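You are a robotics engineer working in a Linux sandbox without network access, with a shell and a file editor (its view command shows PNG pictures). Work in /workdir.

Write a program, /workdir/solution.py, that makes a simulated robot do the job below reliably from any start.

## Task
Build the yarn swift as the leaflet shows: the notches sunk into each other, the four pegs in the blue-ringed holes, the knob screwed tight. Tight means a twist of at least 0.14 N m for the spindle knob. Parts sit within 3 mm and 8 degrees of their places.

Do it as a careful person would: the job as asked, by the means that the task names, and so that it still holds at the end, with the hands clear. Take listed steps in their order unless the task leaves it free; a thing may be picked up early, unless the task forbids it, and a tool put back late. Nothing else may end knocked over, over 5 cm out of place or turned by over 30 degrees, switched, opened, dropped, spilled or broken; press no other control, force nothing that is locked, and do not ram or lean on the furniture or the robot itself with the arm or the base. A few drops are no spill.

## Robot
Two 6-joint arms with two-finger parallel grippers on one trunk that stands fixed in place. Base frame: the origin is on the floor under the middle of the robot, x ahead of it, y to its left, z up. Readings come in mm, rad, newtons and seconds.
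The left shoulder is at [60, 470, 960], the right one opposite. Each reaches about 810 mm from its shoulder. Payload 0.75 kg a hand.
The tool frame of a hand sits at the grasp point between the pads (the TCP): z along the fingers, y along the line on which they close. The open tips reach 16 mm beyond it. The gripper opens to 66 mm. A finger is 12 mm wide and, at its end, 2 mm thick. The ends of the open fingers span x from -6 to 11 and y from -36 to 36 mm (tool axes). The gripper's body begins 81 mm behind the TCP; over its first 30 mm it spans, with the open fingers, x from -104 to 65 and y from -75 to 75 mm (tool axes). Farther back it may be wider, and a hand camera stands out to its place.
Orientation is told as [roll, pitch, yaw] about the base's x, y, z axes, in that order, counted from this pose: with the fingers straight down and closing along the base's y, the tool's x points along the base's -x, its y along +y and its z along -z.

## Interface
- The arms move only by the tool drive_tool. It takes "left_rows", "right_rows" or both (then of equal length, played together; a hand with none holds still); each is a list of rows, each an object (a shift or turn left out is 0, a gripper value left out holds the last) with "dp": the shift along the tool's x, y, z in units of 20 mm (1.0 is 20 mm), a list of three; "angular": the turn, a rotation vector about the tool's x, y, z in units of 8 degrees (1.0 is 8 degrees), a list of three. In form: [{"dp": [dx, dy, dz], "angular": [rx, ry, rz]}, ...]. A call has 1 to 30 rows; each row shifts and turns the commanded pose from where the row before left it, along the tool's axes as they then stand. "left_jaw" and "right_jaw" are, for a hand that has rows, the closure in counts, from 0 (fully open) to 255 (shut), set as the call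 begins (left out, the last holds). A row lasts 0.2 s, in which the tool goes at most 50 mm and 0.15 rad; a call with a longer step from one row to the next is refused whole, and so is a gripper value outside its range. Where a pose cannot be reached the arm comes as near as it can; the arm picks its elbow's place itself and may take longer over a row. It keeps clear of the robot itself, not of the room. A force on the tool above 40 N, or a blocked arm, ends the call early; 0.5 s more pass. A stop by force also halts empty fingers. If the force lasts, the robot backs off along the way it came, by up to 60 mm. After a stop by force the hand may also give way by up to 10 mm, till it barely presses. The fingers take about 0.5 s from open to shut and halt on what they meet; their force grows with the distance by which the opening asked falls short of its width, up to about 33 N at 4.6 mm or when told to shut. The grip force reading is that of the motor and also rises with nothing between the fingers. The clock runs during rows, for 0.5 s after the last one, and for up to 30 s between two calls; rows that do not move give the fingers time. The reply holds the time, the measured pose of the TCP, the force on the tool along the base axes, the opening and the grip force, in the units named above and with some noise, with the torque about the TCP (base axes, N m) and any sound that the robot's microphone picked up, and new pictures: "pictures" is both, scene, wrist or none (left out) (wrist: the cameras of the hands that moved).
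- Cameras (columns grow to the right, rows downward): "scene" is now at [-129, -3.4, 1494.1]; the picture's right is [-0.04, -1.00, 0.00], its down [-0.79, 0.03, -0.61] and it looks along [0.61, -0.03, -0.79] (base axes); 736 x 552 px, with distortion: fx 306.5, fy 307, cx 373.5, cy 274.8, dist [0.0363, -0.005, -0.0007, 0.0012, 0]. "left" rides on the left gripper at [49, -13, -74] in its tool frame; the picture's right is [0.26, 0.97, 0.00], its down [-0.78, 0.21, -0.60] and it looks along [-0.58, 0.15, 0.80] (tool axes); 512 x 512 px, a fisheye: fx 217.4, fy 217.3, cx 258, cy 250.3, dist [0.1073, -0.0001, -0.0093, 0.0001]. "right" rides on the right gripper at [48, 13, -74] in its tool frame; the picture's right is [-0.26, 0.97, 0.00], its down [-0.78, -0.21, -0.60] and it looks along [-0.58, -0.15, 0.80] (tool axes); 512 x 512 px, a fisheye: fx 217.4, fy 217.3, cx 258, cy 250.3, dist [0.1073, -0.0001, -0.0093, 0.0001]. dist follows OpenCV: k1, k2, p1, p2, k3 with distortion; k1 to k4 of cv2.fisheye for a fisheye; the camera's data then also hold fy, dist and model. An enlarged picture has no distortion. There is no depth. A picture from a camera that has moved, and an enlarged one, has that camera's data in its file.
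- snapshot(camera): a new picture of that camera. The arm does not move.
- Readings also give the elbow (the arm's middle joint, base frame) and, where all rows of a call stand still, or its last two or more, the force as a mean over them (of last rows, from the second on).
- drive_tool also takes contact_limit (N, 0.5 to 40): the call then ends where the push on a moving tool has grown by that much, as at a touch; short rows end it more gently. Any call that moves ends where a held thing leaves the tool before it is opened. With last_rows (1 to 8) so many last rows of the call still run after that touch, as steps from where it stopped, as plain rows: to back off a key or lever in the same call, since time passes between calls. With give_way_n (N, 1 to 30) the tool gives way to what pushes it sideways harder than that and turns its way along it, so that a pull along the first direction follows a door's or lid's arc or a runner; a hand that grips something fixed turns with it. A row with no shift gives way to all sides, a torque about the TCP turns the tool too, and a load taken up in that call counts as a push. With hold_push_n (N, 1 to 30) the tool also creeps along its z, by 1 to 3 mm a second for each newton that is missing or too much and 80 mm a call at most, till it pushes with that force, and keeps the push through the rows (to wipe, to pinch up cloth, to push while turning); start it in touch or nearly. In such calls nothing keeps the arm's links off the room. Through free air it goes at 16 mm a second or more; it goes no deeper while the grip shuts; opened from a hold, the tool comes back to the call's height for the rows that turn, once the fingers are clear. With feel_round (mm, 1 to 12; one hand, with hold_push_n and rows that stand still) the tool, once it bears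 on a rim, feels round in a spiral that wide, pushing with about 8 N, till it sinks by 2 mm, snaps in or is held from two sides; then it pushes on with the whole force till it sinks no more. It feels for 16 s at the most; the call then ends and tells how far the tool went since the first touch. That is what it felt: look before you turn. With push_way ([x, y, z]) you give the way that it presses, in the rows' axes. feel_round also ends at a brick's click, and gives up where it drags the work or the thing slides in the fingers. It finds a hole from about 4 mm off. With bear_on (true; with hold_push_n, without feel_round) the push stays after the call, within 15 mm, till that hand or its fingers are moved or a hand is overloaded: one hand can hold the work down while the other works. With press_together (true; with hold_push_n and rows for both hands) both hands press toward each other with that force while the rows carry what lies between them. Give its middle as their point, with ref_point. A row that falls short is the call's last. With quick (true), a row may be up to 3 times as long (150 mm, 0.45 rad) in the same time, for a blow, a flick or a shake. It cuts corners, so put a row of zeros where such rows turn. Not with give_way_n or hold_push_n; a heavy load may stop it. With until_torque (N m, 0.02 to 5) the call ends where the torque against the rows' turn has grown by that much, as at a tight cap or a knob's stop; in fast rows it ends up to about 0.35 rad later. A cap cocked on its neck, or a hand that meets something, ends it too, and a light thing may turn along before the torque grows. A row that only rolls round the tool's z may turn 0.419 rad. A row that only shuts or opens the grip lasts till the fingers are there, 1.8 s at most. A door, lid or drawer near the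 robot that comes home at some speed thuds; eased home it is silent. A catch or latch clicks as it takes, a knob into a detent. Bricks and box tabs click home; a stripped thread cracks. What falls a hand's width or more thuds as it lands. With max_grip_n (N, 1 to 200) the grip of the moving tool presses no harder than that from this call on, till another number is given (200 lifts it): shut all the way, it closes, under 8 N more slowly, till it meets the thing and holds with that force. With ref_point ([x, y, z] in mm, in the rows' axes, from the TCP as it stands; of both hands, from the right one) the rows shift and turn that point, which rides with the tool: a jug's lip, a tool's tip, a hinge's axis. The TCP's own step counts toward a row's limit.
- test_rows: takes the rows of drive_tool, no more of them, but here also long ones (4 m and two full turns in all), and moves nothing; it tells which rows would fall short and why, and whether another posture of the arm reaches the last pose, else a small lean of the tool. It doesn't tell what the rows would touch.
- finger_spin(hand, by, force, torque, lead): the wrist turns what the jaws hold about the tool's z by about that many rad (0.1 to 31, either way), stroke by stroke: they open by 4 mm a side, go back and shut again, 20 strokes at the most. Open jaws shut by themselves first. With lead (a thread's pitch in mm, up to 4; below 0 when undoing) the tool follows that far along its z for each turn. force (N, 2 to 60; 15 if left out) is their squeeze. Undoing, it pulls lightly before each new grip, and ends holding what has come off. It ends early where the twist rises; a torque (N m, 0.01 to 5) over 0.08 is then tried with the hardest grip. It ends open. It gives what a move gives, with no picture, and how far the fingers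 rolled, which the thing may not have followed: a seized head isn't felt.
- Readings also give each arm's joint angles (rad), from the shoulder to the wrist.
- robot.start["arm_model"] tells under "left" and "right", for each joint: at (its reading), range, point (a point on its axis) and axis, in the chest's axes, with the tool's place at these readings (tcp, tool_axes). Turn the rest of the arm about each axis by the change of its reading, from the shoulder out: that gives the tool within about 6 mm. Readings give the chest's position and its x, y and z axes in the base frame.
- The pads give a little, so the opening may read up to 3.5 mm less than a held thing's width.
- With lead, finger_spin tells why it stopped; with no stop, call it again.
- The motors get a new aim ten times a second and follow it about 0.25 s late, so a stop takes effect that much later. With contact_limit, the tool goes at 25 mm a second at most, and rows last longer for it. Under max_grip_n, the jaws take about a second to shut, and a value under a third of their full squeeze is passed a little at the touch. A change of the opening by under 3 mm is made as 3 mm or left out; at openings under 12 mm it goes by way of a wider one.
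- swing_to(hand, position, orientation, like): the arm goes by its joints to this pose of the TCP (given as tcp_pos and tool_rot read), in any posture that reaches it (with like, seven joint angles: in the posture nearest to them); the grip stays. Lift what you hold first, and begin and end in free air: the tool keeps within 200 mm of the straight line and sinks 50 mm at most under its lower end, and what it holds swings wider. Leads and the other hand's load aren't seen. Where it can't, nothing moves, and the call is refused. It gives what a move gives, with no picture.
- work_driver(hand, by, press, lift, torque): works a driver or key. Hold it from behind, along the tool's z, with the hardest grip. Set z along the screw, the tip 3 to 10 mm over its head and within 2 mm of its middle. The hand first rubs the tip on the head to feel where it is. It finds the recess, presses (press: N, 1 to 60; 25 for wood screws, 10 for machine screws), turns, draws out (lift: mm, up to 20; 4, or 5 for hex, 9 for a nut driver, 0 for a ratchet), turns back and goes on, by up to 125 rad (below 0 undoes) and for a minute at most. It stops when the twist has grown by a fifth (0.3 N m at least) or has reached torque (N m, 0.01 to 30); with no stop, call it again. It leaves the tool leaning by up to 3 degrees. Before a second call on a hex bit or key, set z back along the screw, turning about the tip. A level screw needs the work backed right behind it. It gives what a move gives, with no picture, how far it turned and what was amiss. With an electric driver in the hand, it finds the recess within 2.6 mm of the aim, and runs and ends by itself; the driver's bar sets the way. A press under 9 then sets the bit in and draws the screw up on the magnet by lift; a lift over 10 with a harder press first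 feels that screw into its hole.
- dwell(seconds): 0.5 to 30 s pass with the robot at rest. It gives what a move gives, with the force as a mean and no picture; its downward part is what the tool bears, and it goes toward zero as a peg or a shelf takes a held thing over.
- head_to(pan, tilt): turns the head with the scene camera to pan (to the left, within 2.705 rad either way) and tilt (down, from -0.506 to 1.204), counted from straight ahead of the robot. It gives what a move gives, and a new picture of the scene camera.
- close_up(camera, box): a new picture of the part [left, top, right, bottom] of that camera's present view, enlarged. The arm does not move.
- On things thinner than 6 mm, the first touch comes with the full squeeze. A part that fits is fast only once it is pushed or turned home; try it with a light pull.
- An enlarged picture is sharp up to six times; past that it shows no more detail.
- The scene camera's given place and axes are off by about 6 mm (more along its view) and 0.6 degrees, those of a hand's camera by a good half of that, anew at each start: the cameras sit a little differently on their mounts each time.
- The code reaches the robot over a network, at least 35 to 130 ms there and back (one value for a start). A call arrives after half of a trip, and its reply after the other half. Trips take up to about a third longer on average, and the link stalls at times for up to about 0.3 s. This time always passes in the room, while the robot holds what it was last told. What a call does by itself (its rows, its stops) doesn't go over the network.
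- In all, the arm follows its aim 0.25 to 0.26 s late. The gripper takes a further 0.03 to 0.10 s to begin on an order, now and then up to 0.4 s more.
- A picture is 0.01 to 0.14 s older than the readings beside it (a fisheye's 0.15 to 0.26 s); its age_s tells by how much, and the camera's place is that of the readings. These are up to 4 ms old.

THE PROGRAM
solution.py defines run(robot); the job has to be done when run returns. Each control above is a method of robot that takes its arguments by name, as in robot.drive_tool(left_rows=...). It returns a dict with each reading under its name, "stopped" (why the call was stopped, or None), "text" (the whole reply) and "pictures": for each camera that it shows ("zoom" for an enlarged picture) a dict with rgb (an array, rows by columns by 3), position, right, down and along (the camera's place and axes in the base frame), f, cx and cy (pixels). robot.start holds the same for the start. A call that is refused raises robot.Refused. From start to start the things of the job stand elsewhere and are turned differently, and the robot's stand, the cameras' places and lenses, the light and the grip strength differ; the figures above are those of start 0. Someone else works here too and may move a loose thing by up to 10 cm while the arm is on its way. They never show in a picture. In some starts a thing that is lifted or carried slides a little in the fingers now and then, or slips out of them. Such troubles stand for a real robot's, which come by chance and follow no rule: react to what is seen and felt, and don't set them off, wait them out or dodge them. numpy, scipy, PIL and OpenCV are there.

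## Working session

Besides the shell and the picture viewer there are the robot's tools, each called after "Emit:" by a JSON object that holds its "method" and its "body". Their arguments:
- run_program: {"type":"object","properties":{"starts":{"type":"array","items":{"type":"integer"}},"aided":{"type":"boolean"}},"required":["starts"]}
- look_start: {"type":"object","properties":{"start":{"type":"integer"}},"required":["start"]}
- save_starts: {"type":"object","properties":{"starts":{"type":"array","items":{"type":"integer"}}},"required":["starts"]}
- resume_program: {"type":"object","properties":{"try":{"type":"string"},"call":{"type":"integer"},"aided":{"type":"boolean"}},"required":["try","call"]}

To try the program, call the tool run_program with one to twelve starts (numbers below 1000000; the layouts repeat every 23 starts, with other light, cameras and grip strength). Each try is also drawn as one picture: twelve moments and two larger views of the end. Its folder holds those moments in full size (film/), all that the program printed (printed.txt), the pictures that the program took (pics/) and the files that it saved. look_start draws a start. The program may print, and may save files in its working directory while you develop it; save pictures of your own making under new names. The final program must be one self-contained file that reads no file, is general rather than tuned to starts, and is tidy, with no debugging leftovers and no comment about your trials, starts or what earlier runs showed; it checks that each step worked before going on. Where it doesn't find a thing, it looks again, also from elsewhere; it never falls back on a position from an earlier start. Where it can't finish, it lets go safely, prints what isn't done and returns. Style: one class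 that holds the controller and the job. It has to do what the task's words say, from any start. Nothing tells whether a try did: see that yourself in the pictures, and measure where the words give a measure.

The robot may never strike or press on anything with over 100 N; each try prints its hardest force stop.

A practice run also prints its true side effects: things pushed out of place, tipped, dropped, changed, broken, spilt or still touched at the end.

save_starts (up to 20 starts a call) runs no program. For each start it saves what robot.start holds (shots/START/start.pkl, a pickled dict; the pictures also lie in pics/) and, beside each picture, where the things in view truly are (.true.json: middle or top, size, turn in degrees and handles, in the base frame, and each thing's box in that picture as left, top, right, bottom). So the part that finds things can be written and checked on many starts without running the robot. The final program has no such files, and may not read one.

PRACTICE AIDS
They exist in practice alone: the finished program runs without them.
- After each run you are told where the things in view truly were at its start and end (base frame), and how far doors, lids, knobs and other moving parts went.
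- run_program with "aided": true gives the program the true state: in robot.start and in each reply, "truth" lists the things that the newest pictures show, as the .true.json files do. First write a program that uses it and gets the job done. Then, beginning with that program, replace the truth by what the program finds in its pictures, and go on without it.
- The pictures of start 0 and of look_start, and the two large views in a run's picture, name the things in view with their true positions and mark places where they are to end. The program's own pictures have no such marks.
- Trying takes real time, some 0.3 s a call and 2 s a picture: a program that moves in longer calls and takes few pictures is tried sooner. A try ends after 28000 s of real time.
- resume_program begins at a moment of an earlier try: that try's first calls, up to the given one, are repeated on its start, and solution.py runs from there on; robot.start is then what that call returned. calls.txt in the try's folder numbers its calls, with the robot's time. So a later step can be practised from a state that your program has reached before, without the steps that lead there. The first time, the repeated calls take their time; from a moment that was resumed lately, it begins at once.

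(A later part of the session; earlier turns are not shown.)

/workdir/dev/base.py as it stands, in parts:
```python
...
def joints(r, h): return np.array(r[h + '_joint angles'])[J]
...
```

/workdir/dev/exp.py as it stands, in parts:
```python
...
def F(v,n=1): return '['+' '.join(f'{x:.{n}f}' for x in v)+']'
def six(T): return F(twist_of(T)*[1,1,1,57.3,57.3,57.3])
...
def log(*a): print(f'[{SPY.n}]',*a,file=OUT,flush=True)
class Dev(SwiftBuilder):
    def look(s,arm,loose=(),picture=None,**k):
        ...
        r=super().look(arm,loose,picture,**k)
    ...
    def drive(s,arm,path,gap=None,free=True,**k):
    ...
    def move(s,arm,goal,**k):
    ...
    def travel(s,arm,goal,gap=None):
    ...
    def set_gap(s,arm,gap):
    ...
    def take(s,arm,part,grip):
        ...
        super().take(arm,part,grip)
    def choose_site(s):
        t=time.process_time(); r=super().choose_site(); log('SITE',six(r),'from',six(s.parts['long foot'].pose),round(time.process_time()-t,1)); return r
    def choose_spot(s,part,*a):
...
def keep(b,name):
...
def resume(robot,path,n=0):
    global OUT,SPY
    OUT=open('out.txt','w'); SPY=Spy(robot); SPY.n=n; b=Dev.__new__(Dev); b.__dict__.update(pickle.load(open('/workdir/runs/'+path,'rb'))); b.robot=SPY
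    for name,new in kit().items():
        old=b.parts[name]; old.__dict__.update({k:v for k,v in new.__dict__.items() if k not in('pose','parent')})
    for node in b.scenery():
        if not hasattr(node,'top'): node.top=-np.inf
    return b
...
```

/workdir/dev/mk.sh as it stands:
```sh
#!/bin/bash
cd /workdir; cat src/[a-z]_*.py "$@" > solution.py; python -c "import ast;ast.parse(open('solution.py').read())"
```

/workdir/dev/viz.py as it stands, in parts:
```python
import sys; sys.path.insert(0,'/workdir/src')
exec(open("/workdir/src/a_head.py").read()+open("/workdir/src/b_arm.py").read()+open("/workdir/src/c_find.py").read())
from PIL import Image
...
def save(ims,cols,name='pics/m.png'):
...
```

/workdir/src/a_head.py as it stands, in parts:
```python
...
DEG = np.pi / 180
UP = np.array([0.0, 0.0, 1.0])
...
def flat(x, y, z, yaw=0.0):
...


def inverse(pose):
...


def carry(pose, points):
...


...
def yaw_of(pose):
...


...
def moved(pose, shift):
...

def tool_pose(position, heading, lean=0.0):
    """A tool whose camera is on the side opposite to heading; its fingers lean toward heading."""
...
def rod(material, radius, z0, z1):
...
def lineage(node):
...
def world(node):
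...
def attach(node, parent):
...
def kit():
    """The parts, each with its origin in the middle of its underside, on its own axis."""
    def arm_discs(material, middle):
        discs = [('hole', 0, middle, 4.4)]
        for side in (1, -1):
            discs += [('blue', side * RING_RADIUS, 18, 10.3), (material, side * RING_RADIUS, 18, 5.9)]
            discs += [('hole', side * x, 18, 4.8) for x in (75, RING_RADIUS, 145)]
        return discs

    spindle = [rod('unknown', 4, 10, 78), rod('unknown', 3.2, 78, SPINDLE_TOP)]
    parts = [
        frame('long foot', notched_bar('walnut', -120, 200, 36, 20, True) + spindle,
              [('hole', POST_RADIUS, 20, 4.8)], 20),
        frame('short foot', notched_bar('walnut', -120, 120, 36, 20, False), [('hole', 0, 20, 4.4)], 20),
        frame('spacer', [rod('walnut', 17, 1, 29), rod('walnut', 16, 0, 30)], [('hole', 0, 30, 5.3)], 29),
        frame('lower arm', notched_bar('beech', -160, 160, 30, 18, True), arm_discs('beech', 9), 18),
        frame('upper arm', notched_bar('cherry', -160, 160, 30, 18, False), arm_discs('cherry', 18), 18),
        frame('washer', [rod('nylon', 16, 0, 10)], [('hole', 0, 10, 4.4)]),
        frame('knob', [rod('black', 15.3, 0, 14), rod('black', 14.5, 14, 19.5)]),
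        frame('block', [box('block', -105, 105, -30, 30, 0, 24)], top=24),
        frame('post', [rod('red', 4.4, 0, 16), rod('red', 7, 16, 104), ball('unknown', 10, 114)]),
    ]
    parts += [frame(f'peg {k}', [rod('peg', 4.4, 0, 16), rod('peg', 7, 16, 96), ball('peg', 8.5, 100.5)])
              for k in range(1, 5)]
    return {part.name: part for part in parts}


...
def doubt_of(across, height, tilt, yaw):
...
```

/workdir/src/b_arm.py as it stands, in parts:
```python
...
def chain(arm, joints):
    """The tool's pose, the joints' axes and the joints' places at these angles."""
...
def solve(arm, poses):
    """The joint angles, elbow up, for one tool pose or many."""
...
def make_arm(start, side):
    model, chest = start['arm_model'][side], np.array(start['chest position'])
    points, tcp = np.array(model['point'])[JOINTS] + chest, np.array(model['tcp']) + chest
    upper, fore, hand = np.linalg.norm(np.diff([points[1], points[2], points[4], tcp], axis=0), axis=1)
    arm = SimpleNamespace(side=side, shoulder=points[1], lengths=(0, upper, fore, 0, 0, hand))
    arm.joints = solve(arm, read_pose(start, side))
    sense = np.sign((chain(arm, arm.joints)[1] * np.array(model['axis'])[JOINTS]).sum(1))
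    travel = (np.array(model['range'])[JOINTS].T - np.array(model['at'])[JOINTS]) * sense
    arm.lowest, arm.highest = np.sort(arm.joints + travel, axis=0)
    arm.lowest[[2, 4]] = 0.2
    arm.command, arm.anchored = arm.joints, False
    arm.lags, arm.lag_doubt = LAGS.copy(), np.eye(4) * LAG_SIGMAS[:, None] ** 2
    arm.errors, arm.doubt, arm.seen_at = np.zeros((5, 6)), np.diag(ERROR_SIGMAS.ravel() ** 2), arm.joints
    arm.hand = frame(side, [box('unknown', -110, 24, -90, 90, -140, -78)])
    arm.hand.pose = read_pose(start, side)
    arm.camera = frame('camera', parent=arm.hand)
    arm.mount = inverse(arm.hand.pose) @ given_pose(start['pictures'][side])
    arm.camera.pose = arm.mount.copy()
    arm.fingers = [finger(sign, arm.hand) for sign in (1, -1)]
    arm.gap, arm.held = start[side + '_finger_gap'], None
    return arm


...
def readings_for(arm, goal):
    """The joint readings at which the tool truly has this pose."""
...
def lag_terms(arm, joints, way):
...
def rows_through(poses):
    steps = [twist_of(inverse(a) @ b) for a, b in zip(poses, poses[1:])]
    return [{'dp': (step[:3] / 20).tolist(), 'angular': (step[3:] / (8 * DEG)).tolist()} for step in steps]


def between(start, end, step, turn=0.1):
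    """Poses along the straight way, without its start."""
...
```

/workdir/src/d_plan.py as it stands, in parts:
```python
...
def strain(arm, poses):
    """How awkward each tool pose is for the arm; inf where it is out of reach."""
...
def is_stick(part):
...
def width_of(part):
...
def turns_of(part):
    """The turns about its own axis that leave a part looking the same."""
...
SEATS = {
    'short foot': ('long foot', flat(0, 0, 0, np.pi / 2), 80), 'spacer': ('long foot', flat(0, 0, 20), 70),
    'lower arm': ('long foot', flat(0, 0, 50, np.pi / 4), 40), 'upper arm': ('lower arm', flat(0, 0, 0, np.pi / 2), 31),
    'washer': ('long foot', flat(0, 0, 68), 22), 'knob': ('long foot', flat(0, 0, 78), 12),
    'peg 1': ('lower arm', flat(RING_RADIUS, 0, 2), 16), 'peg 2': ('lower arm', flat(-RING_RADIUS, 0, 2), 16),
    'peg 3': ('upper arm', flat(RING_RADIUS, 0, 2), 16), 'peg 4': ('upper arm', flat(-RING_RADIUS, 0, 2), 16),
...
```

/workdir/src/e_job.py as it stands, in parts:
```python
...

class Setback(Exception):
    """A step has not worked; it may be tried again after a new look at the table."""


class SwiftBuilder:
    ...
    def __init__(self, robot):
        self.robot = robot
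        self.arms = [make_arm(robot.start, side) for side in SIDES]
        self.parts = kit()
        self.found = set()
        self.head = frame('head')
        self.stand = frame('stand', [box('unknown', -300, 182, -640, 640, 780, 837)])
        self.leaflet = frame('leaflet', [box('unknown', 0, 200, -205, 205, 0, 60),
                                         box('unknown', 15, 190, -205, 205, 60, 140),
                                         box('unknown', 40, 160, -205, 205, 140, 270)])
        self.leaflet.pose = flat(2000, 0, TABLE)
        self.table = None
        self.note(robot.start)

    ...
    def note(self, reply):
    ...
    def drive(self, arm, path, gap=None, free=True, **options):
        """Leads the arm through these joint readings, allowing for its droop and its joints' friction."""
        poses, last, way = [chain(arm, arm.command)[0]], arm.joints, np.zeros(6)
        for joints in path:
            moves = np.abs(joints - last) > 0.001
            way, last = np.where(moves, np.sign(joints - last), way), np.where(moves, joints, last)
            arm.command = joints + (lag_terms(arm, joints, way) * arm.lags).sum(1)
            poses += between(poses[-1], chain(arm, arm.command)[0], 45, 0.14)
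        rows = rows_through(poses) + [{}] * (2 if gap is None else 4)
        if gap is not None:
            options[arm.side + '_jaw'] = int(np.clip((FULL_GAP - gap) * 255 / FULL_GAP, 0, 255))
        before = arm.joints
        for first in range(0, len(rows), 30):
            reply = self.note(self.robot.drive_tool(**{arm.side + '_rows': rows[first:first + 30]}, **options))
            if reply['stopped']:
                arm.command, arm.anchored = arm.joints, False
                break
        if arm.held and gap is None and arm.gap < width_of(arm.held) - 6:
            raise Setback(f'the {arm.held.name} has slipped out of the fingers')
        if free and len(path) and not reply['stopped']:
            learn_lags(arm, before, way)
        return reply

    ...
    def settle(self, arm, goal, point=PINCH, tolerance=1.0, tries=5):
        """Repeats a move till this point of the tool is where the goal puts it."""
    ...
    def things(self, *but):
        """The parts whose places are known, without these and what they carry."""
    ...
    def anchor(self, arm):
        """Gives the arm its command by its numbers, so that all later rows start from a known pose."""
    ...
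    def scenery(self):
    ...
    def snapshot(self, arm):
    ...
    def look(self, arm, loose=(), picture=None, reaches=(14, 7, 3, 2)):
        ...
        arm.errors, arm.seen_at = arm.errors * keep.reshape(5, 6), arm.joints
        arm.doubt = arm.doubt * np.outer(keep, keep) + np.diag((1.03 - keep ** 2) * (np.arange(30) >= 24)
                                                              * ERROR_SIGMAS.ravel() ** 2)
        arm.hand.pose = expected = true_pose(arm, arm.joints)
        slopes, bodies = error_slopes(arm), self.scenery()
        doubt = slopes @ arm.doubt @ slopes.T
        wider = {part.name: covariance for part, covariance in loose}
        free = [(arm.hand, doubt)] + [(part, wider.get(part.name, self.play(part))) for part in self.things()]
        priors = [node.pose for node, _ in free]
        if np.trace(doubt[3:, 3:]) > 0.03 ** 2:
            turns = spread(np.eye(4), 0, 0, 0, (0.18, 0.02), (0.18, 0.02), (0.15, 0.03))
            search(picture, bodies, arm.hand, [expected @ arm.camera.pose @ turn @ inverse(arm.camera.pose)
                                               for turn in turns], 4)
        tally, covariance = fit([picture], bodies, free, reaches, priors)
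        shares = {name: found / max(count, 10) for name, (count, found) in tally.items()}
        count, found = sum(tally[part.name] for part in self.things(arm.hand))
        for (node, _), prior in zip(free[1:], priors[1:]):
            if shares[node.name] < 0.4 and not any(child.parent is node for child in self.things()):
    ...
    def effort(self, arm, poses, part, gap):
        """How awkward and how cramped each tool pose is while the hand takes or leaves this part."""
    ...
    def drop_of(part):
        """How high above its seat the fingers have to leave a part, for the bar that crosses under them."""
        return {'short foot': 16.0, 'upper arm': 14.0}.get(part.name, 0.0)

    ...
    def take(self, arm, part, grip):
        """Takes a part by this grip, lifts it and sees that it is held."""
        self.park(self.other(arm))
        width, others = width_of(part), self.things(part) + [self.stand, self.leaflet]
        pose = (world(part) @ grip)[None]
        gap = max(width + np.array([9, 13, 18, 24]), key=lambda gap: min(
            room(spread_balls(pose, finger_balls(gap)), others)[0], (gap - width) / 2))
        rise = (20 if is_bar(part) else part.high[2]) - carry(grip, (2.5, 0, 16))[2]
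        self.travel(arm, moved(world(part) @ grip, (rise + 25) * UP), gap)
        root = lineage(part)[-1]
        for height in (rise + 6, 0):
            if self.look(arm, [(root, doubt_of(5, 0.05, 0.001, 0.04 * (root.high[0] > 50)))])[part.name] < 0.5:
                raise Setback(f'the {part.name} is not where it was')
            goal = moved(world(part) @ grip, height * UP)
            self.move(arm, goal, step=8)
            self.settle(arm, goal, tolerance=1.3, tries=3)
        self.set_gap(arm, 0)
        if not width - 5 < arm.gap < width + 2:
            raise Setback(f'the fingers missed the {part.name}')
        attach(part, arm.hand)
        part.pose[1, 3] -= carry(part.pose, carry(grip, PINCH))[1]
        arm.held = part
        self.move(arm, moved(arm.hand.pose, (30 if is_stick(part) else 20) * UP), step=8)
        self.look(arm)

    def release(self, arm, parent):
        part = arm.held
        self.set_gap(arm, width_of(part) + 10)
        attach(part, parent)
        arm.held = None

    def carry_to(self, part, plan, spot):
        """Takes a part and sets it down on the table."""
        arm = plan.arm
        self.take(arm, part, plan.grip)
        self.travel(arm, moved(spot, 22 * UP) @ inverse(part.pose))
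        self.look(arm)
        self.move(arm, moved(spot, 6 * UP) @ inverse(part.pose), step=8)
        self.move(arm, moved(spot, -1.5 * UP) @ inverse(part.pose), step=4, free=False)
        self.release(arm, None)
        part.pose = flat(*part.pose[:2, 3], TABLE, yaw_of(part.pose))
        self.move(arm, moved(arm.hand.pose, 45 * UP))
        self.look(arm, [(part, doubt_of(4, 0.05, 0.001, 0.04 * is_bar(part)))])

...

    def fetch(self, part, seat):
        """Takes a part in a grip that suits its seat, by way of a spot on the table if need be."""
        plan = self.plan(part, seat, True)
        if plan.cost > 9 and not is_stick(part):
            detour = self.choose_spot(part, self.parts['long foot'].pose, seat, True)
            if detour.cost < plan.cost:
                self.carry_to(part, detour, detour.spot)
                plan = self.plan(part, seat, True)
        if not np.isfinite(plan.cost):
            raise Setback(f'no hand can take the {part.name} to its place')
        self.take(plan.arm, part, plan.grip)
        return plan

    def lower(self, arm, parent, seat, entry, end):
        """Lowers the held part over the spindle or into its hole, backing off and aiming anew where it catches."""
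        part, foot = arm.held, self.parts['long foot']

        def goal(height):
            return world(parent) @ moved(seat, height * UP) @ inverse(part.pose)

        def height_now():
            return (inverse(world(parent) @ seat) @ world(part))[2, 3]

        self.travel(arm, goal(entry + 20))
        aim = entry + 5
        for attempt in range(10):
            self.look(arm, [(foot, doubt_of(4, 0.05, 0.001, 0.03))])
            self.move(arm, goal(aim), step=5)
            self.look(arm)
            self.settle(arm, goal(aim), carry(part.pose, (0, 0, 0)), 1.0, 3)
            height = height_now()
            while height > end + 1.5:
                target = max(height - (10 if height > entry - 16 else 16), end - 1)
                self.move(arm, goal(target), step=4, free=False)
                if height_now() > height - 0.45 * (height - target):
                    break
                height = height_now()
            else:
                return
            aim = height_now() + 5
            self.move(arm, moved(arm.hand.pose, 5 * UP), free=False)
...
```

```bash
cd /workdir; cat runs/018_start24/out.txt | cut -c1-260
```

```text
[193] start knob ([376.0, 9.0, 840.0], 42.0) foot ([375.0, 8.0], -166.0) arm 59.0 tcp [-1.6 0.8 109.6] q6 2.32 lag6 -0.001 M -0.02 F [-0 1 2] 30.4
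[195] back knob ([380.0, 6.0, 836.0], 110.0) foot ([379.0, 6.0], -104.0) arm 121.0 tcp [1.8 3.2 106.3] q6 1.14 lag6 -0.012 M -0.08 F [-2 -4 -2] 30.4
[197] back knob ([377.0, 4.0, 837.0], 179.0) foot ([377.0, 4.0], -76.0) arm 150.0 tcp [3.3 0.4 107.4] q6 -0.06 lag6 -0.009 M -0.02 F [6 7 -0] 30.4
[199] back knob ([377.0, 5.0, 838.0], -112.0) foot ([377.0, 5.0], -75.0) arm 150.0 tcp [2.5 0.8 108.0] q6 -1.26 lag6 -0.004 M 0.01 F [4 6 -1] 30.4
[201] back knob ([379.0, 8.0, 842.0], -43.0) foot ([378.0, 5.0], -76.0) arm 150.0 tcp [0.0 3.7 112.1] q6 -2.47 lag6 -0.003 M -0.01 F [2 3 -1] 30.4
[203] fwd knob ([377.0, 5.0, 836.0], -76.0) foot ([377.0, 5.0], -76.0) arm 150.0 tcp [3.0 1.1 105.9] q6 -1.87 lag6 0.011 M 0.0 F [-5 -7 -1] 30.4
[205] fwd knob ([377.0, 5.0, 836.0], -111.0) foot ([377.0, 5.0], -76.0) arm 150.0 tcp [2.7 1.1 105.8] q6 -1.27 lag6 0.008 M 0.06 F [-4 -6 -1] 30.4
[207] fwd knob ([377.0, 5.0, 836.0], -146.0) foot ([377.0, 4.0], -76.0) arm 149.0 tcp [2.7 0.0 105.7] q6 -0.66 lag6 0.002 M 0.03 F [-3 -5 -0] 30.4
[209] fwd knob ([375.0, 6.0, 836.0], -179.0) foot ([375.0, 5.0], -79.0) arm 146.0 tcp [1.4 -0.8 105.8] q6 -0.07 lag6 0.013 M 0.03 F [-5 -8 -2] 30.4
[211] fwd knob ([375.0, 6.0, 836.0], 146.0) foot ([375.0, 6.0], -79.0) arm 146.0 tcp [1.1 -0.7 105.7] q6 0.53 lag6 0.007 M 0.06 F [-4 -5 -2] 30.4
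[213] fwd knob ([375.0, 9.0, 836.0], 112.0) foot ([375.0, 8.0], -88.0) arm 137.0 tcp [-1.4 -0.3 105.6] q6 1.13 lag6 0.002 M 0.01 F [1 -1 2] 30.4
[215] fwd knob ([376.0, 8.0, 837.0], 77.0) foot ([375.0, 8.0], -94.0) arm 131.0 tcp [-1.0 0.0 106.2] q6 1.72 lag6 0.008 M 0.0 F [2 2 -6] 30.4
[217] fwd knob ([375.0, 9.0, 836.0], 43.0) foot ([375.0, 8.0], -100.0) arm 125.0 tcp [-2.0 0.0 105.3] q6 2.32 lag6 0.004 M 0.04 F [3 7 -3] 30.4
[218]   gap  F [5 7 -1] gap 44.5
[219] open knob ([375.0, 8.0, 836.0], 43.0) foot ([375.0, 8.0], -100.0) arm 125.0 tcp [-1.5 1.8 108.8] q6 2.32 lag6 0.003 M 0.01 F [5 7 -1] 44.5
[222]   gap  F [6 8 -1] gap 30.2
[223] shut knob ([375.0, 8.0, 836.0], 43.0) foot ([375.0, 8.0], -100.0) arm 125.0 tcp [-0.8 2.4 112.0] q6 -2.47 lag6 -0.005 M 0.0 F [6 8 -1] 30.2
[225] fwd knob ([375.0, 8.0, 835.0], 9.0) foot ([375.0, 8.0], -100.0) arm 125.0 tcp [0.8 2.6 111.9] q6 -1.87 lag6 0.004 M 0.01 F [-2 -5 -0] 30.2
[227] fwd knob ([375.0, 8.0, 835.0], -26.0) foot ([375.0, 8.0], -100.0) arm 125.0 tcp [2.2 0.8 112.0] q6 -1.27 lag6 0.01 M 0.02 F [-4 -6 0] 30.2
[229] fwd knob ([375.0, 10.0, 835.0], -60.0) foot ([375.0, 9.0], -100.0) arm 125.0 tcp [0.5 -0.3 111.6] q6 -0.66 lag6 0.006 M 0.03 F [0 1 10] 30.2
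[231] fwd knob ([376.0, 10.0, 835.0], -94.0) foot ([375.0, 10.0], -101.0) arm 124.0 tcp [-0.7 -1.9 111.4] q6 -0.07 lag6 0.007 M 0.05 F [-6 -8 2] 30.2
[233] fwd knob ([376.0, 11.0, 835.0], -129.0) foot ([376.0, 11.0], -101.0) arm 124.0 tcp [-3.4 -2.2 111.4] q6 0.53 lag6 0.004 M 0.02 F [2 2 8] 30.2
[235] fwd knob ([377.0, 12.0, 835.0], -163.0) foot ([377.0, 12.0], -102.0) arm 123.0 tcp [-5.8 -1.2 111.2] q6 1.12 lag6 0.01 M 0.03 F [2 4 8] 30.1
[237] fwd knob ([376.0, 9.0, 835.0], 163.0) foot ([376.0, 9.0], -101.0) arm 124.0 tcp [-5.0 -0.9 111.2] q6 1.71 lag6 0.009 M 0.04 F [6 9 -0] 30.1
[239] fwd knob ([376.0, 7.0, 835.0], 129.0) foot ([376.0, 7.0], -101.0) arm 124.0 tcp [-3.5 0.7 111.1] q6 2.31 lag6 0.011 M 0.02 F [6 10 0] 30.1
[240]   gap  F [5 7 -1] gap 44.1
[241] open knob ([376.0, 7.0, 835.0], 129.0) foot ([376.0, 7.0], -101.0) arm 124.0 tcp [-2.7 1.4 112.3] q6 2.32 lag6 -0.0 M 0.01 F [5 7 -1] 44.1
```

```bash
cd /workdir; cat > dev/x3.py <<'EOF'
def truth(b,tag,arm):
    b.robot.snapshot(camera=arm.side); T={t['name']:t for t in SPY.truth}; k=T.get('spindle knob'); f=T.get('short swift foot') or T.get('long swift foot'); a=T.get('upper swift arm')
    foot=b.parts['long foot']; r=SPY.last
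    log(tag,'knob',k and (k['centre'],k['yaw']),'foot',f and f['yaw'],'tcp',F((inverse(world(foot))@arm.hand.pose)[:3,3]),'q6',round(arm.joints[5],3),'M',r[arm.side+'_moment'][2],'F',F(r[arm.side+'_wrist_force'],0),arm.gap)
def run(robot):
    b=resume(robot,'015_start24/knob.pkl',192); P=b.parts; foot=P['long foot']; knob=P['knob']; arm=b.arms[1]
    def go(pre,a,step,post=[],**k):
        n=int(abs(a)/step)+1
        r=b.note(b.robot.drive_tool(right_rows=pre+[{'angular':[0,0,a/n/8/DEG]}]*n+post,**k)); return r
    dz=lambda d:[{'dp':[0,0,d/20]}]
    go(dz(10),0.5,0.1); truth(b,'first',arm)
    go(dz(-16),0,1,right_jaw=85); go([],-5.2,.4); truth(b,'back',arm)
    for s in range(12):
        r=go([{}]*3+dz(9)+dz(9),4.71,.25,right_jaw=255,until_torque=0.1); truth(b,'fwd',arm)
        if r['stopped']: break
        go(dz(-18)+[{}]*2,-4.71,.4,right_jaw=85)
        if s%3==0: truth(b,'  back',arm)
    for k in range(12):
        go([],0.05,0.03,[{}]*3); truth(b,'more',arm)
EOF
dev/mk.sh dev/exp.py dev/x3.py
```

```text
(no output)
```

Emit:
{"method": "resume_program", "body": {"try": "015_start24", "call": 192, "aided": true}}

```text
start 24: the program ran to its end; ended at 466 s after 55 calls; force stops 0; side effects: sw knob is still touched; picture: runs/019_start24/film.png
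truly, at the start (base frame, mm): long swift foot middle [437.0, -93.0, 785.0], turned -14.0 degrees; short swift foot middle [452.0, 125.0, 750.0], turned -19.0 degrees; tall spacer middle [605.0, -222.0, 755.0], turned -146.0 degrees; lower swift arm middle [490.0, 446.0, 749.0], turned 125.0 degrees; upper swift arm middle [506.0, 270.0, 749.0], turned 1.0 degrees; nylon washer middle [367.0, -406.0, 745.0], turned 141.0 degrees; skein peg middle [601.0, -315.0, 802.0], turned -96.0 degrees; skein peg middle [597.0, -358.0, 802.0], turned -96.0 degrees; skein peg middle [593.0, -401.0, 802.0], turned -96.0 degrees; skein peg middle [588.0, -444.0, 802.0], turned -96.0 degrees; yarn guide post middle [584.0, -486.0, 810.0], turned -96.0 degrees; spindle knob middle [451.0, -378.0, 751.0], turned 118.0 degrees; peg block middle [593.0, -401.0, 752.0], turned -96.0 degrees
truly, at the end (base frame, mm): long swift foot middle [378.0, -30.0, 785.0], turned -92.0 degrees; short swift foot middle [380.0, 10.0, 750.0], turned 178.0 degrees; tall spacer middle [380.0, 9.0, 775.0], turned -146.0 degrees; lower swift arm middle [380.0, 9.0, 799.0], turned -47.0 degrees; upper swift arm middle [380.0, 9.0, 799.0], turned 43.0 degrees; nylon washer middle [380.0, 9.0, 813.0], turned 49.0 degrees; skein peg middle [601.0, -315.0, 802.0], turned -96.0 degrees; skein peg middle [597.0, -358.0, 802.0], turned -96.0 degrees; skein peg middle [593.0, -401.0, 802.0], turned -96.0 degrees; skein peg middle [588.0, -444.0, 802.0], turned -96.0 degrees; yarn guide post middle [584.0, -486.0, 810.0], turned -96.0 degrees; spindle knob middle [380.0, 10.0, 830.0], turned 29.0 degrees; swift leaflet middle [783.0, -170.0, 873.0], turned -101.0 degrees
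```

```bash
cd /workdir; cat runs/019_start24/out.txt | cut -c1-360
```

```text
[194] first knob ([377.0, 9.0, 836.0], 14.0) foot -166.0 tcp [-1.0 2.5 106.1] q6 2.811 M 0.02 F [-2 -5 11] 30.4
[197] back knob ([376.0, 8.0, 836.0], 14.0) foot -166.0 tcp [0.3 -0.2 106.2] q6 -2.378 M 0.05 F [-1 -2 0] 44.5
[199] fwd knob ([378.0, 8.0, 836.0], 105.0) foot -166.0 tcp [0.7 3.1 104.1] q6 2.316 M 0.08 F [-4 -7 10] 30.8
[201]   back knob ([377.0, 8.0, 835.0], 105.0) foot -166.0 tcp [1.3 -0.3 105.8] q6 -2.377 M -0.01 F [1 1 -1] 43.7
[203] fwd knob ([380.0, 7.0, 835.0], -163.0) foot -167.0 tcp [2.4 4.1 103.6] q6 2.309 M 0.02 F [-5 -9 11] 30.8
[206] fwd knob ([379.0, 7.0, 834.0], -71.0) foot -167.0 tcp [1.5 3.4 104.2] q6 2.312 M 0.02 F [-2 -4 9] 30.8
[209] fwd knob ([380.0, 8.0, 833.0], 23.0) foot -167.0 tcp [1.5 4.8 107.5] q6 2.311 M 0.05 F [-2 -4 14] 30.4
[211]   back knob ([378.0, 7.0, 833.0], 23.0) foot -167.0 tcp [2.3 0.2 107.0] q6 -2.381 M -0.03 F [-0 -2 0] 44.5
[213] fwd knob ([381.0, 8.0, 833.0], 115.0) foot -167.0 tcp [3.1 5.1 104.6] q6 2.308 M 0.03 F [-1 -5 12] 30.4
[216] fwd knob ([381.0, 8.0, 832.0], -155.0) foot -167.0 tcp [3.6 5.3 105.7] q6 2.31 M 0.04 F [-4 -7 14] 30.4
[219] fwd knob ([381.0, 9.0, 831.0], -64.0) foot -168.0 tcp [4.8 6.1 104.6] q6 2.306 M 0.02 F [-4 -7 12] 30.4
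[221]   back knob ([379.0, 8.0, 831.0], -64.0) foot -168.0 tcp [1.7 0.2 106.0] q6 -2.389 M -0.01 F [-0 -0 -1] 44.5
[222]   ! drive_tool stopped in row 23 (right hand): the torque grew by the amount asked; the commanded pose is now the measured one ["right joints allow a turn about the tool's z of: [1.222, -4.712]", 'stopped in row 23 (right hand): the torque grew by the amount asked; the commanded pose is now the measured one']
[223] fwd knob ([379.0, 8.0, 830.0], 61.0) foot -168.0 tcp [3.8 6.2 103.8] q6 1.693 M -0.1 F [2 2 4] 30.4
[225] more knob ([379.0, 8.0, 830.0], 60.0) foot -168.0 tcp [3.8 6.0 103.7] q6 1.711 M 0.12 F [0 -0 4] 30.4
[227] more knob ([379.0, 8.0, 830.0], 57.0) foot -168.0 tcp [3.8 5.9 103.7] q6 1.76 M 0.14 F [-3 -3 1] 30.4
[229] more knob ([379.0, 8.0, 830.0], 54.0) foot -169.0 tcp [4.0 5.4 103.8] q6 1.822 M 0.06 F [-5 -7 0] 30.4
[231] more knob ([380.0, 8.0, 830.0], 51.0) foot -172.0 tcp [3.7 6.0 103.8] q6 1.87 M 0.03 F [-2 -3 -0] 30.4
[233] more knob ([380.0, 9.0, 830.0], 49.0) foot -175.0 tcp [3.2 6.2 103.8] q6 1.916 M 0.13 F [2 3 1] 30.4
[235] more knob ([380.0, 9.0, 830.0], 47.0) foot -176.0 tcp [3.0 6.0 103.9] q6 1.952 M 0.18 F [1 1 0] 30.4
[237] more knob ([380.0, 9.0, 830.0], 43.0) foot -176.0 tcp [2.9 5.9 103.9] q6 2.007 M 0.21 F [-2 -3 2] 30.4
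[239] more knob ([380.0, 9.0, 830.0], 41.0) foot -176.0 tcp [2.9 5.8 103.9] q6 2.05 M 0.19 F [-0 -0 2] 30.4
[241] more knob ([380.0, 9.0, 830.0], 38.0) foot -176.0 tcp [2.9 5.8 103.9] q6 2.098 M 0.24 F [0 -0 2] 30.4
[243] more knob ([380.0, 10.0, 830.0], 36.0) foot -177.0 tcp [2.8 5.7 103.9] q6 2.146 M 0.25 F [-2 0 1] 30.4
[245] more knob ([380.0, 10.0, 830.0], 33.0) foot -179.0 tcp [2.7 5.7 103.9] q6 2.195 M 0.26 F [-1 -1 -0] 30.4
[247] more knob ([380.0, 10.0, 830.0], 29.0) foot 178.0 tcp [3.0 5.4 103.8] q6 2.268 M 0.06 F [-3 -1 -0] 30.4
```

```bash
cd /workdir; python - <<'EOF'
from PIL import Image
ims=[Image.open(f'runs/015_start24/o{n}.jpg').crop((220,220,560,560)).resize((510,510),Image.LANCZOS).point(lambda v:min(255,int(255*(v/255)**0.6))) for n in (182,186,190)]
z=Image.open('runs/016_start24/z197.jpg'); w,h=z.size
ims.append(z.crop((w*0.3,h*0.15,w*0.3+h*.6,h*0.75)).resize((510,510),Image.LANCZOS).point(lambda v:min(255,int(255*(v/255)**0.6))))
M=Image.new('RGB',(1020,1020))
for k,i in enumerate(ims): M.paste(i,(510*(k%2),510*(k//2)))
import os
if os.path.exists('pics/m.png'): os.remove('pics/m.png')
M.save('pics/m.png')
EOF
```

```text
(no output)
```

View /workdir/pics/m.png

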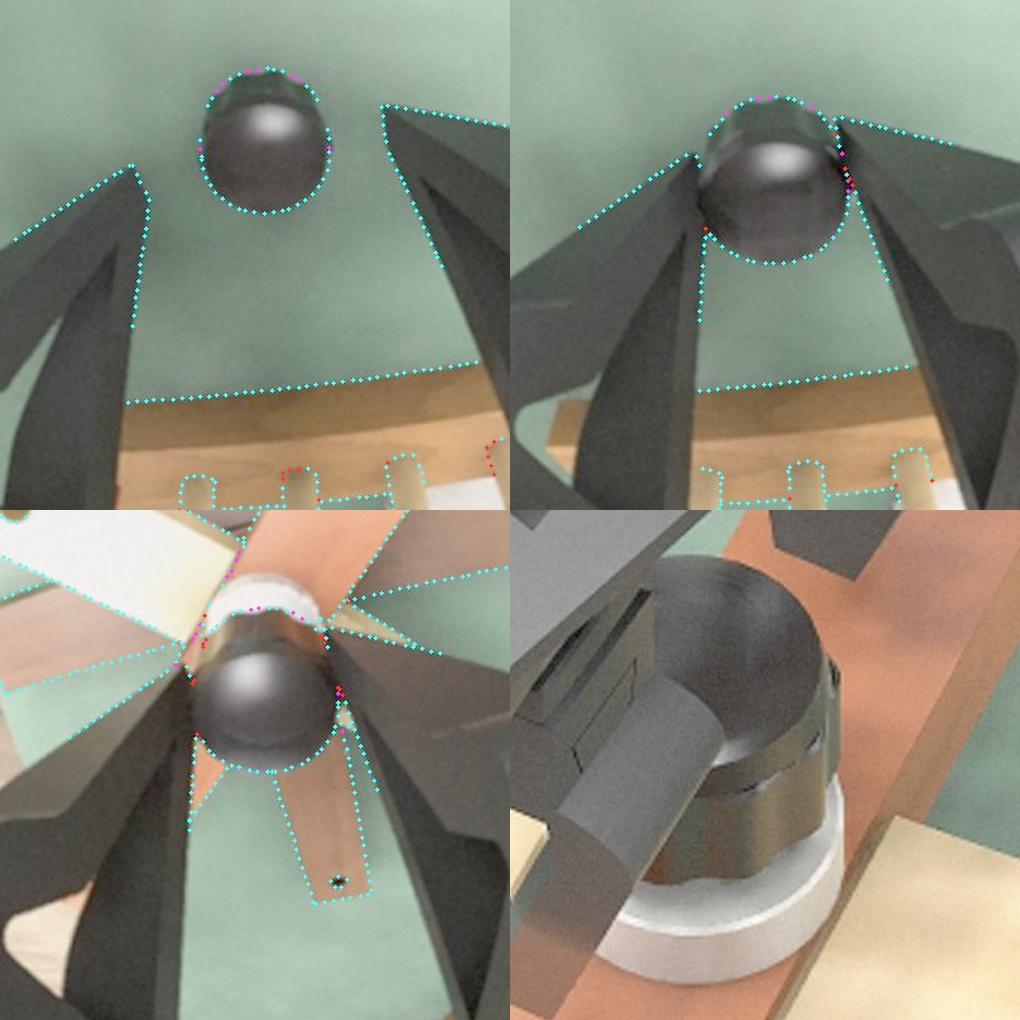

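```bash
cd /workdir; python - <<'EOF'
p='src/a_head.py'; s=open(p).read()
s=s.replace("[rod('black', 15.3, 0, 14), rod('black', 14.5, 14, 19.5)]","[rod('black', 15, 0, 14), rod('black', 14.3, 14, 19.5)]")
open(p,'w').write(s)
p='src/b_arm.py'; s=open(p).read()
s=s.replace("""    return [{'dp': (step[:3] / 20).tolist(), 'angular': (step[3:] / (8 * DEG)).tolist()} for step in steps]""",
"""    return [{'dp': (step[:3] / 20).round(6).tolist(), 'angular': (step[3:] / (8 * DEG)).round(6).tolist()}
            for step in steps]""")
s=s.replace("arm.gap, arm.held = start[side + '_finger_gap'], None","arm.gap, arm.held, arm.hold = start[side + '_finger_gap'], None, None")
open(p,'w').write(s)
p='src/e_job.py'; s=open(p).read()
s=s.replace('''            arm.command = joints + (lag_terms(arm, joints, way) * arm.lags).sum(1)
            poses += between(poses[-1], chain(arm, arm.command)[0], 45, 0.14)
''','''            command = joints + (lag_terms(arm, joints, way) * arm.lags).sum(1)
            only_rolls = np.abs(command - arm.command)[:5].max() < 1e-9
            poses += between(poses[-1], chain(arm, command)[0], 45, 0.4 if only_rolls else 0.14)
            arm.command = command
''')
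s=s.replace('''        priors = [node.pose for node, _ in free]
''','''        priors = [arm.hold if node is arm.held else node.pose for node, _ in free]
''')
s=s.replace('''        arm.held = part
        self.move(arm''','''        arm.held, arm.hold = part, part.pose
        self.move(arm''')
s=s.replace("return {'short foot': 16.0, 'upper arm': 14.0}.get(part.name, 0.0)","return {'short foot': 14.0, 'upper arm': 12.0, 'knob': 7.0}.get(part.name, 0.0)")
s=s[:s.index('    def fetch(self')]
s+='''    def fetch(self, part, seat):
        """Takes a part in a grip that suits its seat, by way of a spot on the table if need be."""
        for arm in self.arms:
            if arm.held is part:
                return arm
        plan = self.plan(part, seat, True)
        if plan.cost > 9 and not is_stick(part):
            detour = self.choose_spot(part, self.parts['long foot'].pose, seat, True)
            if detour.cost < plan.cost:
                self.carry_to(part, detour, detour.spot)
                plan = self.plan(part, seat, True)
        if not np.isfinite(plan.cost):
            raise Setback(f'no hand can take the {part.name} to its place')
        self.take(plan.arm, part, plan.grip)
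        return plan.arm

    def best_turn(self, arm, seat):
        """Which of the held part's equal turns suits the arm best at this seat."""
        part = arm.held
        turns = turns_of(part)
        poses = moved(seat @ turns @ inverse(part.pose), (self.drop_of(part) + 3) * UP)
        cost = np.minimum(self.effort(arm, poses, part, arm.gap + 6), 50) + np.minimum(strain(arm, poses), 500)
        if part.name == 'knob':
            cost = np.abs(solve(arm, poses)[:, 5] + STROKE / 2)
        return turns[cost.argmin()]

    def lower(self, arm, parent, seat, entry):
        """Lowers the held part over the spindle or into its hole, backing off and aiming anew where it catches."""
        part, foot, end = arm.held, self.parts['long foot'], self.drop_of(arm.held)
        offset = np.eye(4)

        def goal(height):
            return world(parent) @ moved(seat @ offset, height * UP) @ inverse(part.pose)

        def now():
            return inverse(world(parent) @ seat) @ world(part)

        self.travel(arm, goal(entry + 20))
        height = entry
        for attempt, (x, y, yaw) in enumerate(PROBES):
            self.look_at(arm, foot)
            if height < entry - 15:
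                offset = flat(*now()[:2, 3], 0, yaw * DEG)
            else:
                offset = flat(x, y, 0) if height > entry - 5 else flat(x / 2, y / 2, 0)
            self.move(arm, goal(height + 4), step=5)
            if not attempt:
                self.look(arm)
            self.settle(arm, goal(height + 4), carry(part.pose, (0, 0, 0)), 0.9, 3)
            height = now()[2, 3]
            while height > end + 3:
                start, target = height, max(height - (9 if height > entry - 16 else 14), end - 2)
                self.move(arm, goal(target), step=4, free=False)
                height = now()[2, 3]
                if height > start - 0.35 * (start - target) and height > end + 3:
                    break
            else:
                return
            self.move(arm, moved(arm.hand.pose, 6 * UP), free=False)
        raise Setback(f'the {part.name} does not go down')

    def look_at(self, arm, part):
        """A look that has to show this part, which may have been pushed a little."""
        root = lineage(part)[-1]
        if self.look(arm, [(root, doubt_of(4, 0.05, 0.001, 0.03 * (root.high[0] > 50)))])[part.name] < 0.45:
            raise Setback(f'the {part.name} is not where it was')

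    def press_home(self, arm, part, seat):
        """Presses a notched bar down with the fingertips on both sides of the spindle; tells how high it stays."""
        tips = np.array([(-2.3, 0, 16.2), (8.1, 0, 16.2)])
        top = (world(part.parent) @ seat)[2, 3] + part.top

        def above():
            return carry(arm.hand.pose, tips)[:, 2].min() - top

        self.move(arm, moved(arm.hand.pose, (part.top + 8 - above()) * UP))
        self.set_gap(arm, 19)
        place = arm.hand.pose
        place = moved(place, -above() * UP)
        for _ in range(4):
            height = above()
            self.move(arm, moved(place, max(height - 16, -7) * UP), step=5, free=False)
            if above() < 2 or above() > height - 2:
                break
        return above()

    def stroke(self, arm, hub, angle, pace, press=0.0, **options):
        """Rolls the wrist to this angle, pressing down meanwhile as if the hand had to go press mm deeper."""
        low, high = (readings_for(arm, moved(hub, -depth * UP))[:5] for depth in (press, 0))
        rolls = np.linspace(arm.joints[5], angle, int(abs(angle - arm.joints[5]) / pace) + 2)
        return self.drive(arm, [np.r_[low, roll] for roll in rolls] + [np.r_[high, angle]], free=False, **options)

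    def screw_tight(self, arm):
        """Turns the knob down till it is tight. The hand's push keeps the swift from turning along."""
        knob, foot, hub = self.parts['knob'], self.parts['long foot'], arm.hand.pose
        for _ in range(24):
            self.set_gap(arm, 0)
            if arm.gap < 25:
                raise Setback('the fingers missed the knob')
            if self.stroke(arm, hub, STROKE / 2, 0.25, 6, until_torque=0.11)['stopped']:
                angle = min(arm.joints[5] + 0.6, STROKE / 2 + 0.45)
                if self.stroke(arm, hub, angle, 0.04, 13, until_torque=TIGHT)['stopped']:
                    return
            self.release(arm, knob, foot)
            self.stroke(arm, hub, -STROKE / 2, 0.38)
        raise Setback('the knob does not get tight')

    def mount(self, name):
        """One step of the leaflet: brings a part to its seat and sees that it sits there."""
        part, (parent, seat, entry) = self.parts[name], SEATS[name]
        parent = self.parts[parent]
        if name.startswith('peg'):
            self.choose_peg(part, world(parent) @ seat)
        arm = self.fetch(part, world(parent) @ seat)
        seat = seat @ self.best_turn(arm, world(parent) @ seat)
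        self.lower(arm, parent, seat, entry)
        if name == 'knob':
            self.screw_tight(arm)
        self.release(arm, part, parent)
        part.pose = seat
        if name in ('short foot', 'upper arm') and self.press_home(arm, part, seat) > 2.5:
            raise Setback(f'the notch of the {name} has not sunk')
        self.move(arm, moved(arm.hand.pose, 45 * UP))
        self.look_at(arm, part)
        part.pose = flat(*seat[:3, 3], yaw_of(part.pose if name == 'lower arm' else seat))
        self.done.append(name)

    def choose_peg(self, part, seat):
        """Lets that peg bear this name which is easiest to take to the seat."""
        pegs = [peg for peg in self.things() if peg.name.startswith('peg') and peg.name not in self.done]
        if not any(arm.held for arm in self.arms):
            easiest = min(pegs, key=lambda peg: self.plan(peg, seat, True).cost)
            part.pose, part.parent, easiest.pose, easiest.parent = easiest.pose, easiest.parent, part.pose, part.parent
'''
s=s.replace('''    def release(self, arm, parent):
        part = arm.held
        self.set_gap(arm, width_of(part) + 10)
        attach(part, parent)
        arm.held = None
''','''    def release(self, arm, part, parent):
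        self.set_gap(arm, width_of(part) + 12)
        attach(part, parent)
        arm.held = None
''')
s=s.replace("self.release(arm, None)","self.release(arm, part, None)")
s=s.replace("        self.found = set()\n","        self.found, self.done = set(), []\n")
s=s.replace('''class Setback(Exception):''','''STROKE = 1.5 * np.pi
TIGHT = 0.24

# Where to aim, try after try, when a part catches: x and y at a hole, the yaw in degrees at a notch.
PROBES = [(0, 0, 0), (0, 0, 0), (1.5, 0, 0.8), (-1.5, 0, -0.8), (0, 1.5, 0), (0, -1.5, 1.5), (0, 0, -1.5),
          (2, 2, 0.5), (-2, -2, -0.5), (-2, 2, 2.2), (2, -2, -2.2), (0, 0, 0)]


class Setback(Exception):''')
open(p,'w').write(s)
p='dev/exp.py'; s=open(p).read()
s=s.replace("    for node in b.scenery():\n","""    for arm in b.arms: arm.__dict__.setdefault('hold',None)
    b.__dict__.setdefault('done',[])
    for node in b.scenery():
""")
s=s.replace("    def choose_site(s):","""    def stroke(s,arm,*a,**k):
        r=super().stroke(arm,*a,**k); log('  stroke',a[1:],'q6',round(arm.joints[5],2),'tcp',F((inverse(world(s.parts['long foot']))@arm.hand.pose)[:3,3]),'M',r[arm.side+'_moment'][2]); return r
    def press_home(s,*a):
        r=super().press_home(*a); log('PRESSED',round(r,1)); return r
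    def release(s,arm,part,parent):
        if parent and arm.held: log('RELEASE',part.name,six(inverse(world(parent)@SEATS[part.name][1])@world(part)))
        super().release(arm,part,parent)
    def choose_site(s):""")
open(p,'w').write(s)
open('dev/x3.py','w').write('''def run(robot):
    b=resume(robot,'015_start24/washer.pkl',178); P=b.parts
    b.mount('knob'); keep(b,'pegs')
    b.mount('peg 1'); b.mount('peg 2')
''')
EOF
dev/mk.sh dev/exp.py dev/x3.py
```

```text
(no output)
```

Emit:
{"method": "resume_program", "body": {"try": "015_start24", "call": 178}}

```text
start 24: the program crashed; ended at 421 s after 35 calls; force stops 0; side effects: sw knob is still touched; picture: runs/020_start24/film.png
truly, at the start (base frame, mm): long swift foot middle [437.0, -93.0, 785.0], turned -14.0 degrees; short swift foot middle [452.0, 125.0, 750.0], turned -19.0 degrees; tall spacer middle [605.0, -222.0, 755.0], turned -146.0 degrees; lower swift arm middle [490.0, 446.0, 749.0], turned 125.0 degrees; upper swift arm middle [506.0, 270.0, 749.0], turned 1.0 degrees; nylon washer middle [367.0, -406.0, 745.0], turned 141.0 degrees; skein peg middle [601.0, -315.0, 802.0], turned -96.0 degrees; skein peg middle [597.0, -358.0, 802.0], turned -96.0 degrees; skein peg middle [593.0, -401.0, 802.0], turned -96.0 degrees; skein peg middle [588.0, -444.0, 802.0], turned -96.0 degrees; yarn guide post middle [584.0, -486.0, 810.0], turned -96.0 degrees; spindle knob middle [451.0, -378.0, 751.0], turned 118.0 degrees; peg block middle [593.0, -401.0, 752.0], turned -96.0 degrees
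truly, at the end (base frame, mm): long swift foot middle [383.0, -26.0, 785.0], turned -80.0 degrees; short swift foot middle [376.0, 13.0, 750.0], turned -170.0 degrees; tall spacer middle [376.0, 13.0, 775.0], turned -135.0 degrees; lower swift arm middle [376.0, 13.0, 799.0], turned -35.0 degrees; upper swift arm middle [376.0, 13.0, 799.0], turned 55.0 degrees; nylon washer middle [376.0, 14.0, 813.0], turned 57.0 degrees; skein peg middle [601.0, -315.0, 802.0], turned -96.0 degrees; skein peg middle [597.0, -358.0, 802.0], turned -96.0 degrees; skein peg middle [593.0, -401.0, 802.0], turned -96.0 degrees; skein peg middle [588.0, -444.0, 802.0], turned -96.0 degrees; yarn guide post middle [584.0, -486.0, 810.0], turned -96.0 degrees; spindle knob middle [376.0, 13.0, 834.0], turned -177.0 degrees; swift leaflet middle [783.0, -170.0, 873.0], turned -101.0 degrees
Traceback (most recent call last):
  File "solution.py", line 1501, in run
    b.mount('knob'); keep(b,'pegs')
    ~~~~~~~^^^^^^^^
  File "solution.py", line 1402, in mount
    self.screw_tight(arm)
    ~~~~~~~~~~~~~~~~^^^^^
  File "solution.py", line 1383, in screw_tight
    raise Setback('the fingers missed the knob')
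<run_path>.Setback: the fingers missed the knob
```

```bash
cd /workdir; cat runs/020_start24/out.txt | grep -v '  gap' | cut -c1-200
```

```text
[178] TAKE knob right at [-1 0 12] z [0.00 0.00 -1.00] cpu 1
[179] travel [0.7 -1.8 -1.2 -0.0 -0.0 -0.3] F [3 1 -1] gap 54.5
[180] look right hand [-0.0 -0.1 -0.0 -0.1 0.0 0.0] | knob 0.97 [0.7 0.5 -0.0 -0.0 -0.0 -0.0] 
[181]   move [-0.5 0.1 -1.0 0.0 0.2 -0.3] F [0 -1 1] gap 54.5
[182] look right hand [0.0 0.0 0.1 0.0 0.0 -0.0] | knob 0.98 [0.1 -0.2 -0.0 0.0 -0.0 -0.0] 
[183]   move [-0.7 0.6 0.4 0.1 0.2 0.1] F [-0 0 2] gap 54.5
[185]   move [1.0 0.2 -0.3 -0.1 0.1 -0.2] F [-1 -0 -4] gap 30.4
[186] look right hand [-0.0 -0.0 -0.1 -0.0 -0.0 0.0] | knob 0.82 [0.2 -0.0 -0.4 0.2 -0.4 0.0] 
[188] travel [-1.7 2.4 2.5 0.1 -0.3 0.5] F [-4 -6 -0] gap 30.4
[189] look right hand [-0.0 -0.0 0.8 -0.1 -0.0 0.0] | long foot 0.99 [-0.1 0.2 0.0 0.0 0.0 0.0] | knob 0.82 [0.4 -0.1 -0.6 -0.1 0.0 0.0] 
[190]   move [0.3 0.8 0.9 0.1 -0.0 0.0] F [1 0 1] gap 30.4
[191] look right hand [-0.0 0.0 -0.0 0.0 0.0 -0.0] | knob 0.86 [-0.2 0.1 0.2 -0.1 -0.1 0.0] 
[192]   move [0.2 -1.2 -0.6 -0.1 0.0 -0.4] F [-0 -0 -0] gap 30.4
[193]   move [0.5 -0.7 -0.8 0.1 -0.0 -0.1] F [-2 -5 -1] gap 30.4
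[194]   move [0.6 -0.4 0.6 0.1 -0.0 -0.0] F [-4 -6 -1] gap 30.4
[195]   move [-0.5 -0.1 0.6 -0.0 -0.0 -0.1] F [1 1 2] gap 30.4
[197]   stroke (2.356194490192345, 0.25, 6) q6 2.35 tcp [-0.1 -0.4 107.2] M 0.0
[197] RELEASE knob [1.1 -0.1 8.0 0.7 -0.8 -1.8]
[199]   stroke (-2.356194490192345, 0.38) q6 -2.36 tcp [1.9 -1.3 98.6] M -0.02
[201]   ! drive_tool stopped in row 4 (right hand): the torque grew by the amount asked; the commanded pose is now the measured one ["right joints allow a turn about the tool's z of: [5.236, -0.873]",
[201]   stroke (2.356194490192345, 0.25, 6) q6 -2.18 tcp [1.9 0.6 98.6] M -0.05
[202]   stroke (np.float64(-1.5784410954587007), 0.04, 13) q6 -1.59 tcp [-2.3 -1.8 112.9] M -0.02
[204]   stroke (-2.356194490192345, 0.38) q6 -2.36 tcp [-1.2 -0.1 116.1] M -0.03
[206]   stroke (2.356194490192345, 0.25, 6) q6 2.35 tcp [-2.6 -0.0 119.1] M 0.01
[208]   stroke (-2.356194490192345, 0.38) q6 -2.36 tcp [-0.8 0.7 115.6] M -0.03
[210]   stroke (2.356194490192345, 0.25, 6) q6 2.35 tcp [-1.8 0.4 118.9] M 0.0
[212]   stroke (-2.356194490192345, 0.38) q6 -2.37 tcp [-3.3 3.1 120.3] M -0.01
```

```bash
cd /workdir; cat > dev/x3.py <<'EOF'
def run(robot):
    b=resume(robot,'015_start24/washer.pkl',178); P=b.parts; arm=b.arms[1]
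    def st(t): log(t,'read',F(chain(arm,arm.joints)[0][:3,3]),'cmd-q',F((arm.command-arm.joints)*1000,0))
    def raw(rows,**k): return b.note(b.robot.drive_tool(right_rows=rows,**k))
    roll=lambda a,n:[{'angular':[0,0,a/n/8/DEG]}]*n
    b.travel(arm,tool_pose((380,0,920),1.0)); st('there'); log(F(arm.lags[:3].ravel()*1000,0))
    for dz in (-15,15):
        b.move(arm,moved(arm.hand.pose,dz*UP)); st(f'moved {dz}')
        b.note(b.robot.dwell(seconds=5)); st('dwell')
        b.set_gap(arm,30);b.set_gap(arm,50); st('gap')
        raw(roll(.5,10)+roll(-.5,10)); st('slow roll')
        raw(roll(2,8)+roll(-2,8)); st('fast roll')
        raw(roll(2,8)+roll(-2,8)); st('fast roll')
    b.move(arm,moved(arm.hand.pose,-10*UP)); st('down')
    r=raw(roll(2,6),until_torque=0.02); st('stop')
    raw([{}]*5); st('zero rows')
    raw(roll(-1,4)+roll(1,4)); st('rolled')
    arm.command=arm.joints.copy(); b.anchor(arm); st('anchored')
    raw(roll(-1,4)+roll(1,4)); st('rolled')
EOF
dev/mk.sh dev/exp.py dev/x3.py
```

```text
(no output)
```

Emit:
{"method": "resume_program", "body": {"try": "015_start24", "call": 178}}

```text
start 24: the program ran to its end; ended at 402 s after 21 calls; force stops 0; side effects: none; picture: runs/021_start24/film.png
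truly, at the start (base frame, mm): long swift foot middle [437.0, -93.0, 785.0], turned -14.0 degrees; short swift foot middle [452.0, 125.0, 750.0], turned -19.0 degrees; tall spacer middle [605.0, -222.0, 755.0], turned -146.0 degrees; lower swift arm middle [490.0, 446.0, 749.0], turned 125.0 degrees; upper swift arm middle [506.0, 270.0, 749.0], turned 1.0 degrees; nylon washer middle [367.0, -406.0, 745.0], turned 141.0 degrees; skein peg middle [601.0, -315.0, 802.0], turned -96.0 degrees; skein peg middle [597.0, -358.0, 802.0], turned -96.0 degrees; skein peg middle [593.0, -401.0, 802.0], turned -96.0 degrees; skein peg middle [588.0, -444.0, 802.0], turned -96.0 degrees; yarn guide post middle [584.0, -486.0, 810.0], turned -96.0 degrees; spindle knob middle [451.0, -378.0, 751.0], turned 118.0 degrees; peg block middle [593.0, -401.0, 752.0], turned -96.0 degrees
truly, at the end (base frame, mm): long swift foot middle [385.0, -31.0, 785.0], turned -76.0 degrees; short swift foot middle [375.0, 8.0, 750.0], turned -166.0 degrees; tall spacer middle [375.0, 8.0, 775.0], turned -131.0 degrees; lower swift arm middle [376.0, 7.0, 799.0], turned -31.0 degrees; upper swift arm middle [376.0, 7.0, 799.0], turned 59.0 degrees; nylon washer middle [376.0, 7.0, 813.0], turned 66.0 degrees; skein peg middle [601.0, -315.0, 802.0], turned -96.0 degrees; skein peg middle [597.0, -358.0, 802.0], turned -96.0 degrees; skein peg middle [593.0, -401.0, 802.0], turned -96.0 degrees; skein peg middle [588.0, -444.0, 802.0], turned -96.0 degrees; yarn guide post middle [584.0, -486.0, 810.0], turned -96.0 degrees; spindle knob middle [451.0, -378.0, 751.0], turned 118.0 degrees; swift leaflet middle [783.0, -170.0, 873.0], turned -101.0 degrees
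```

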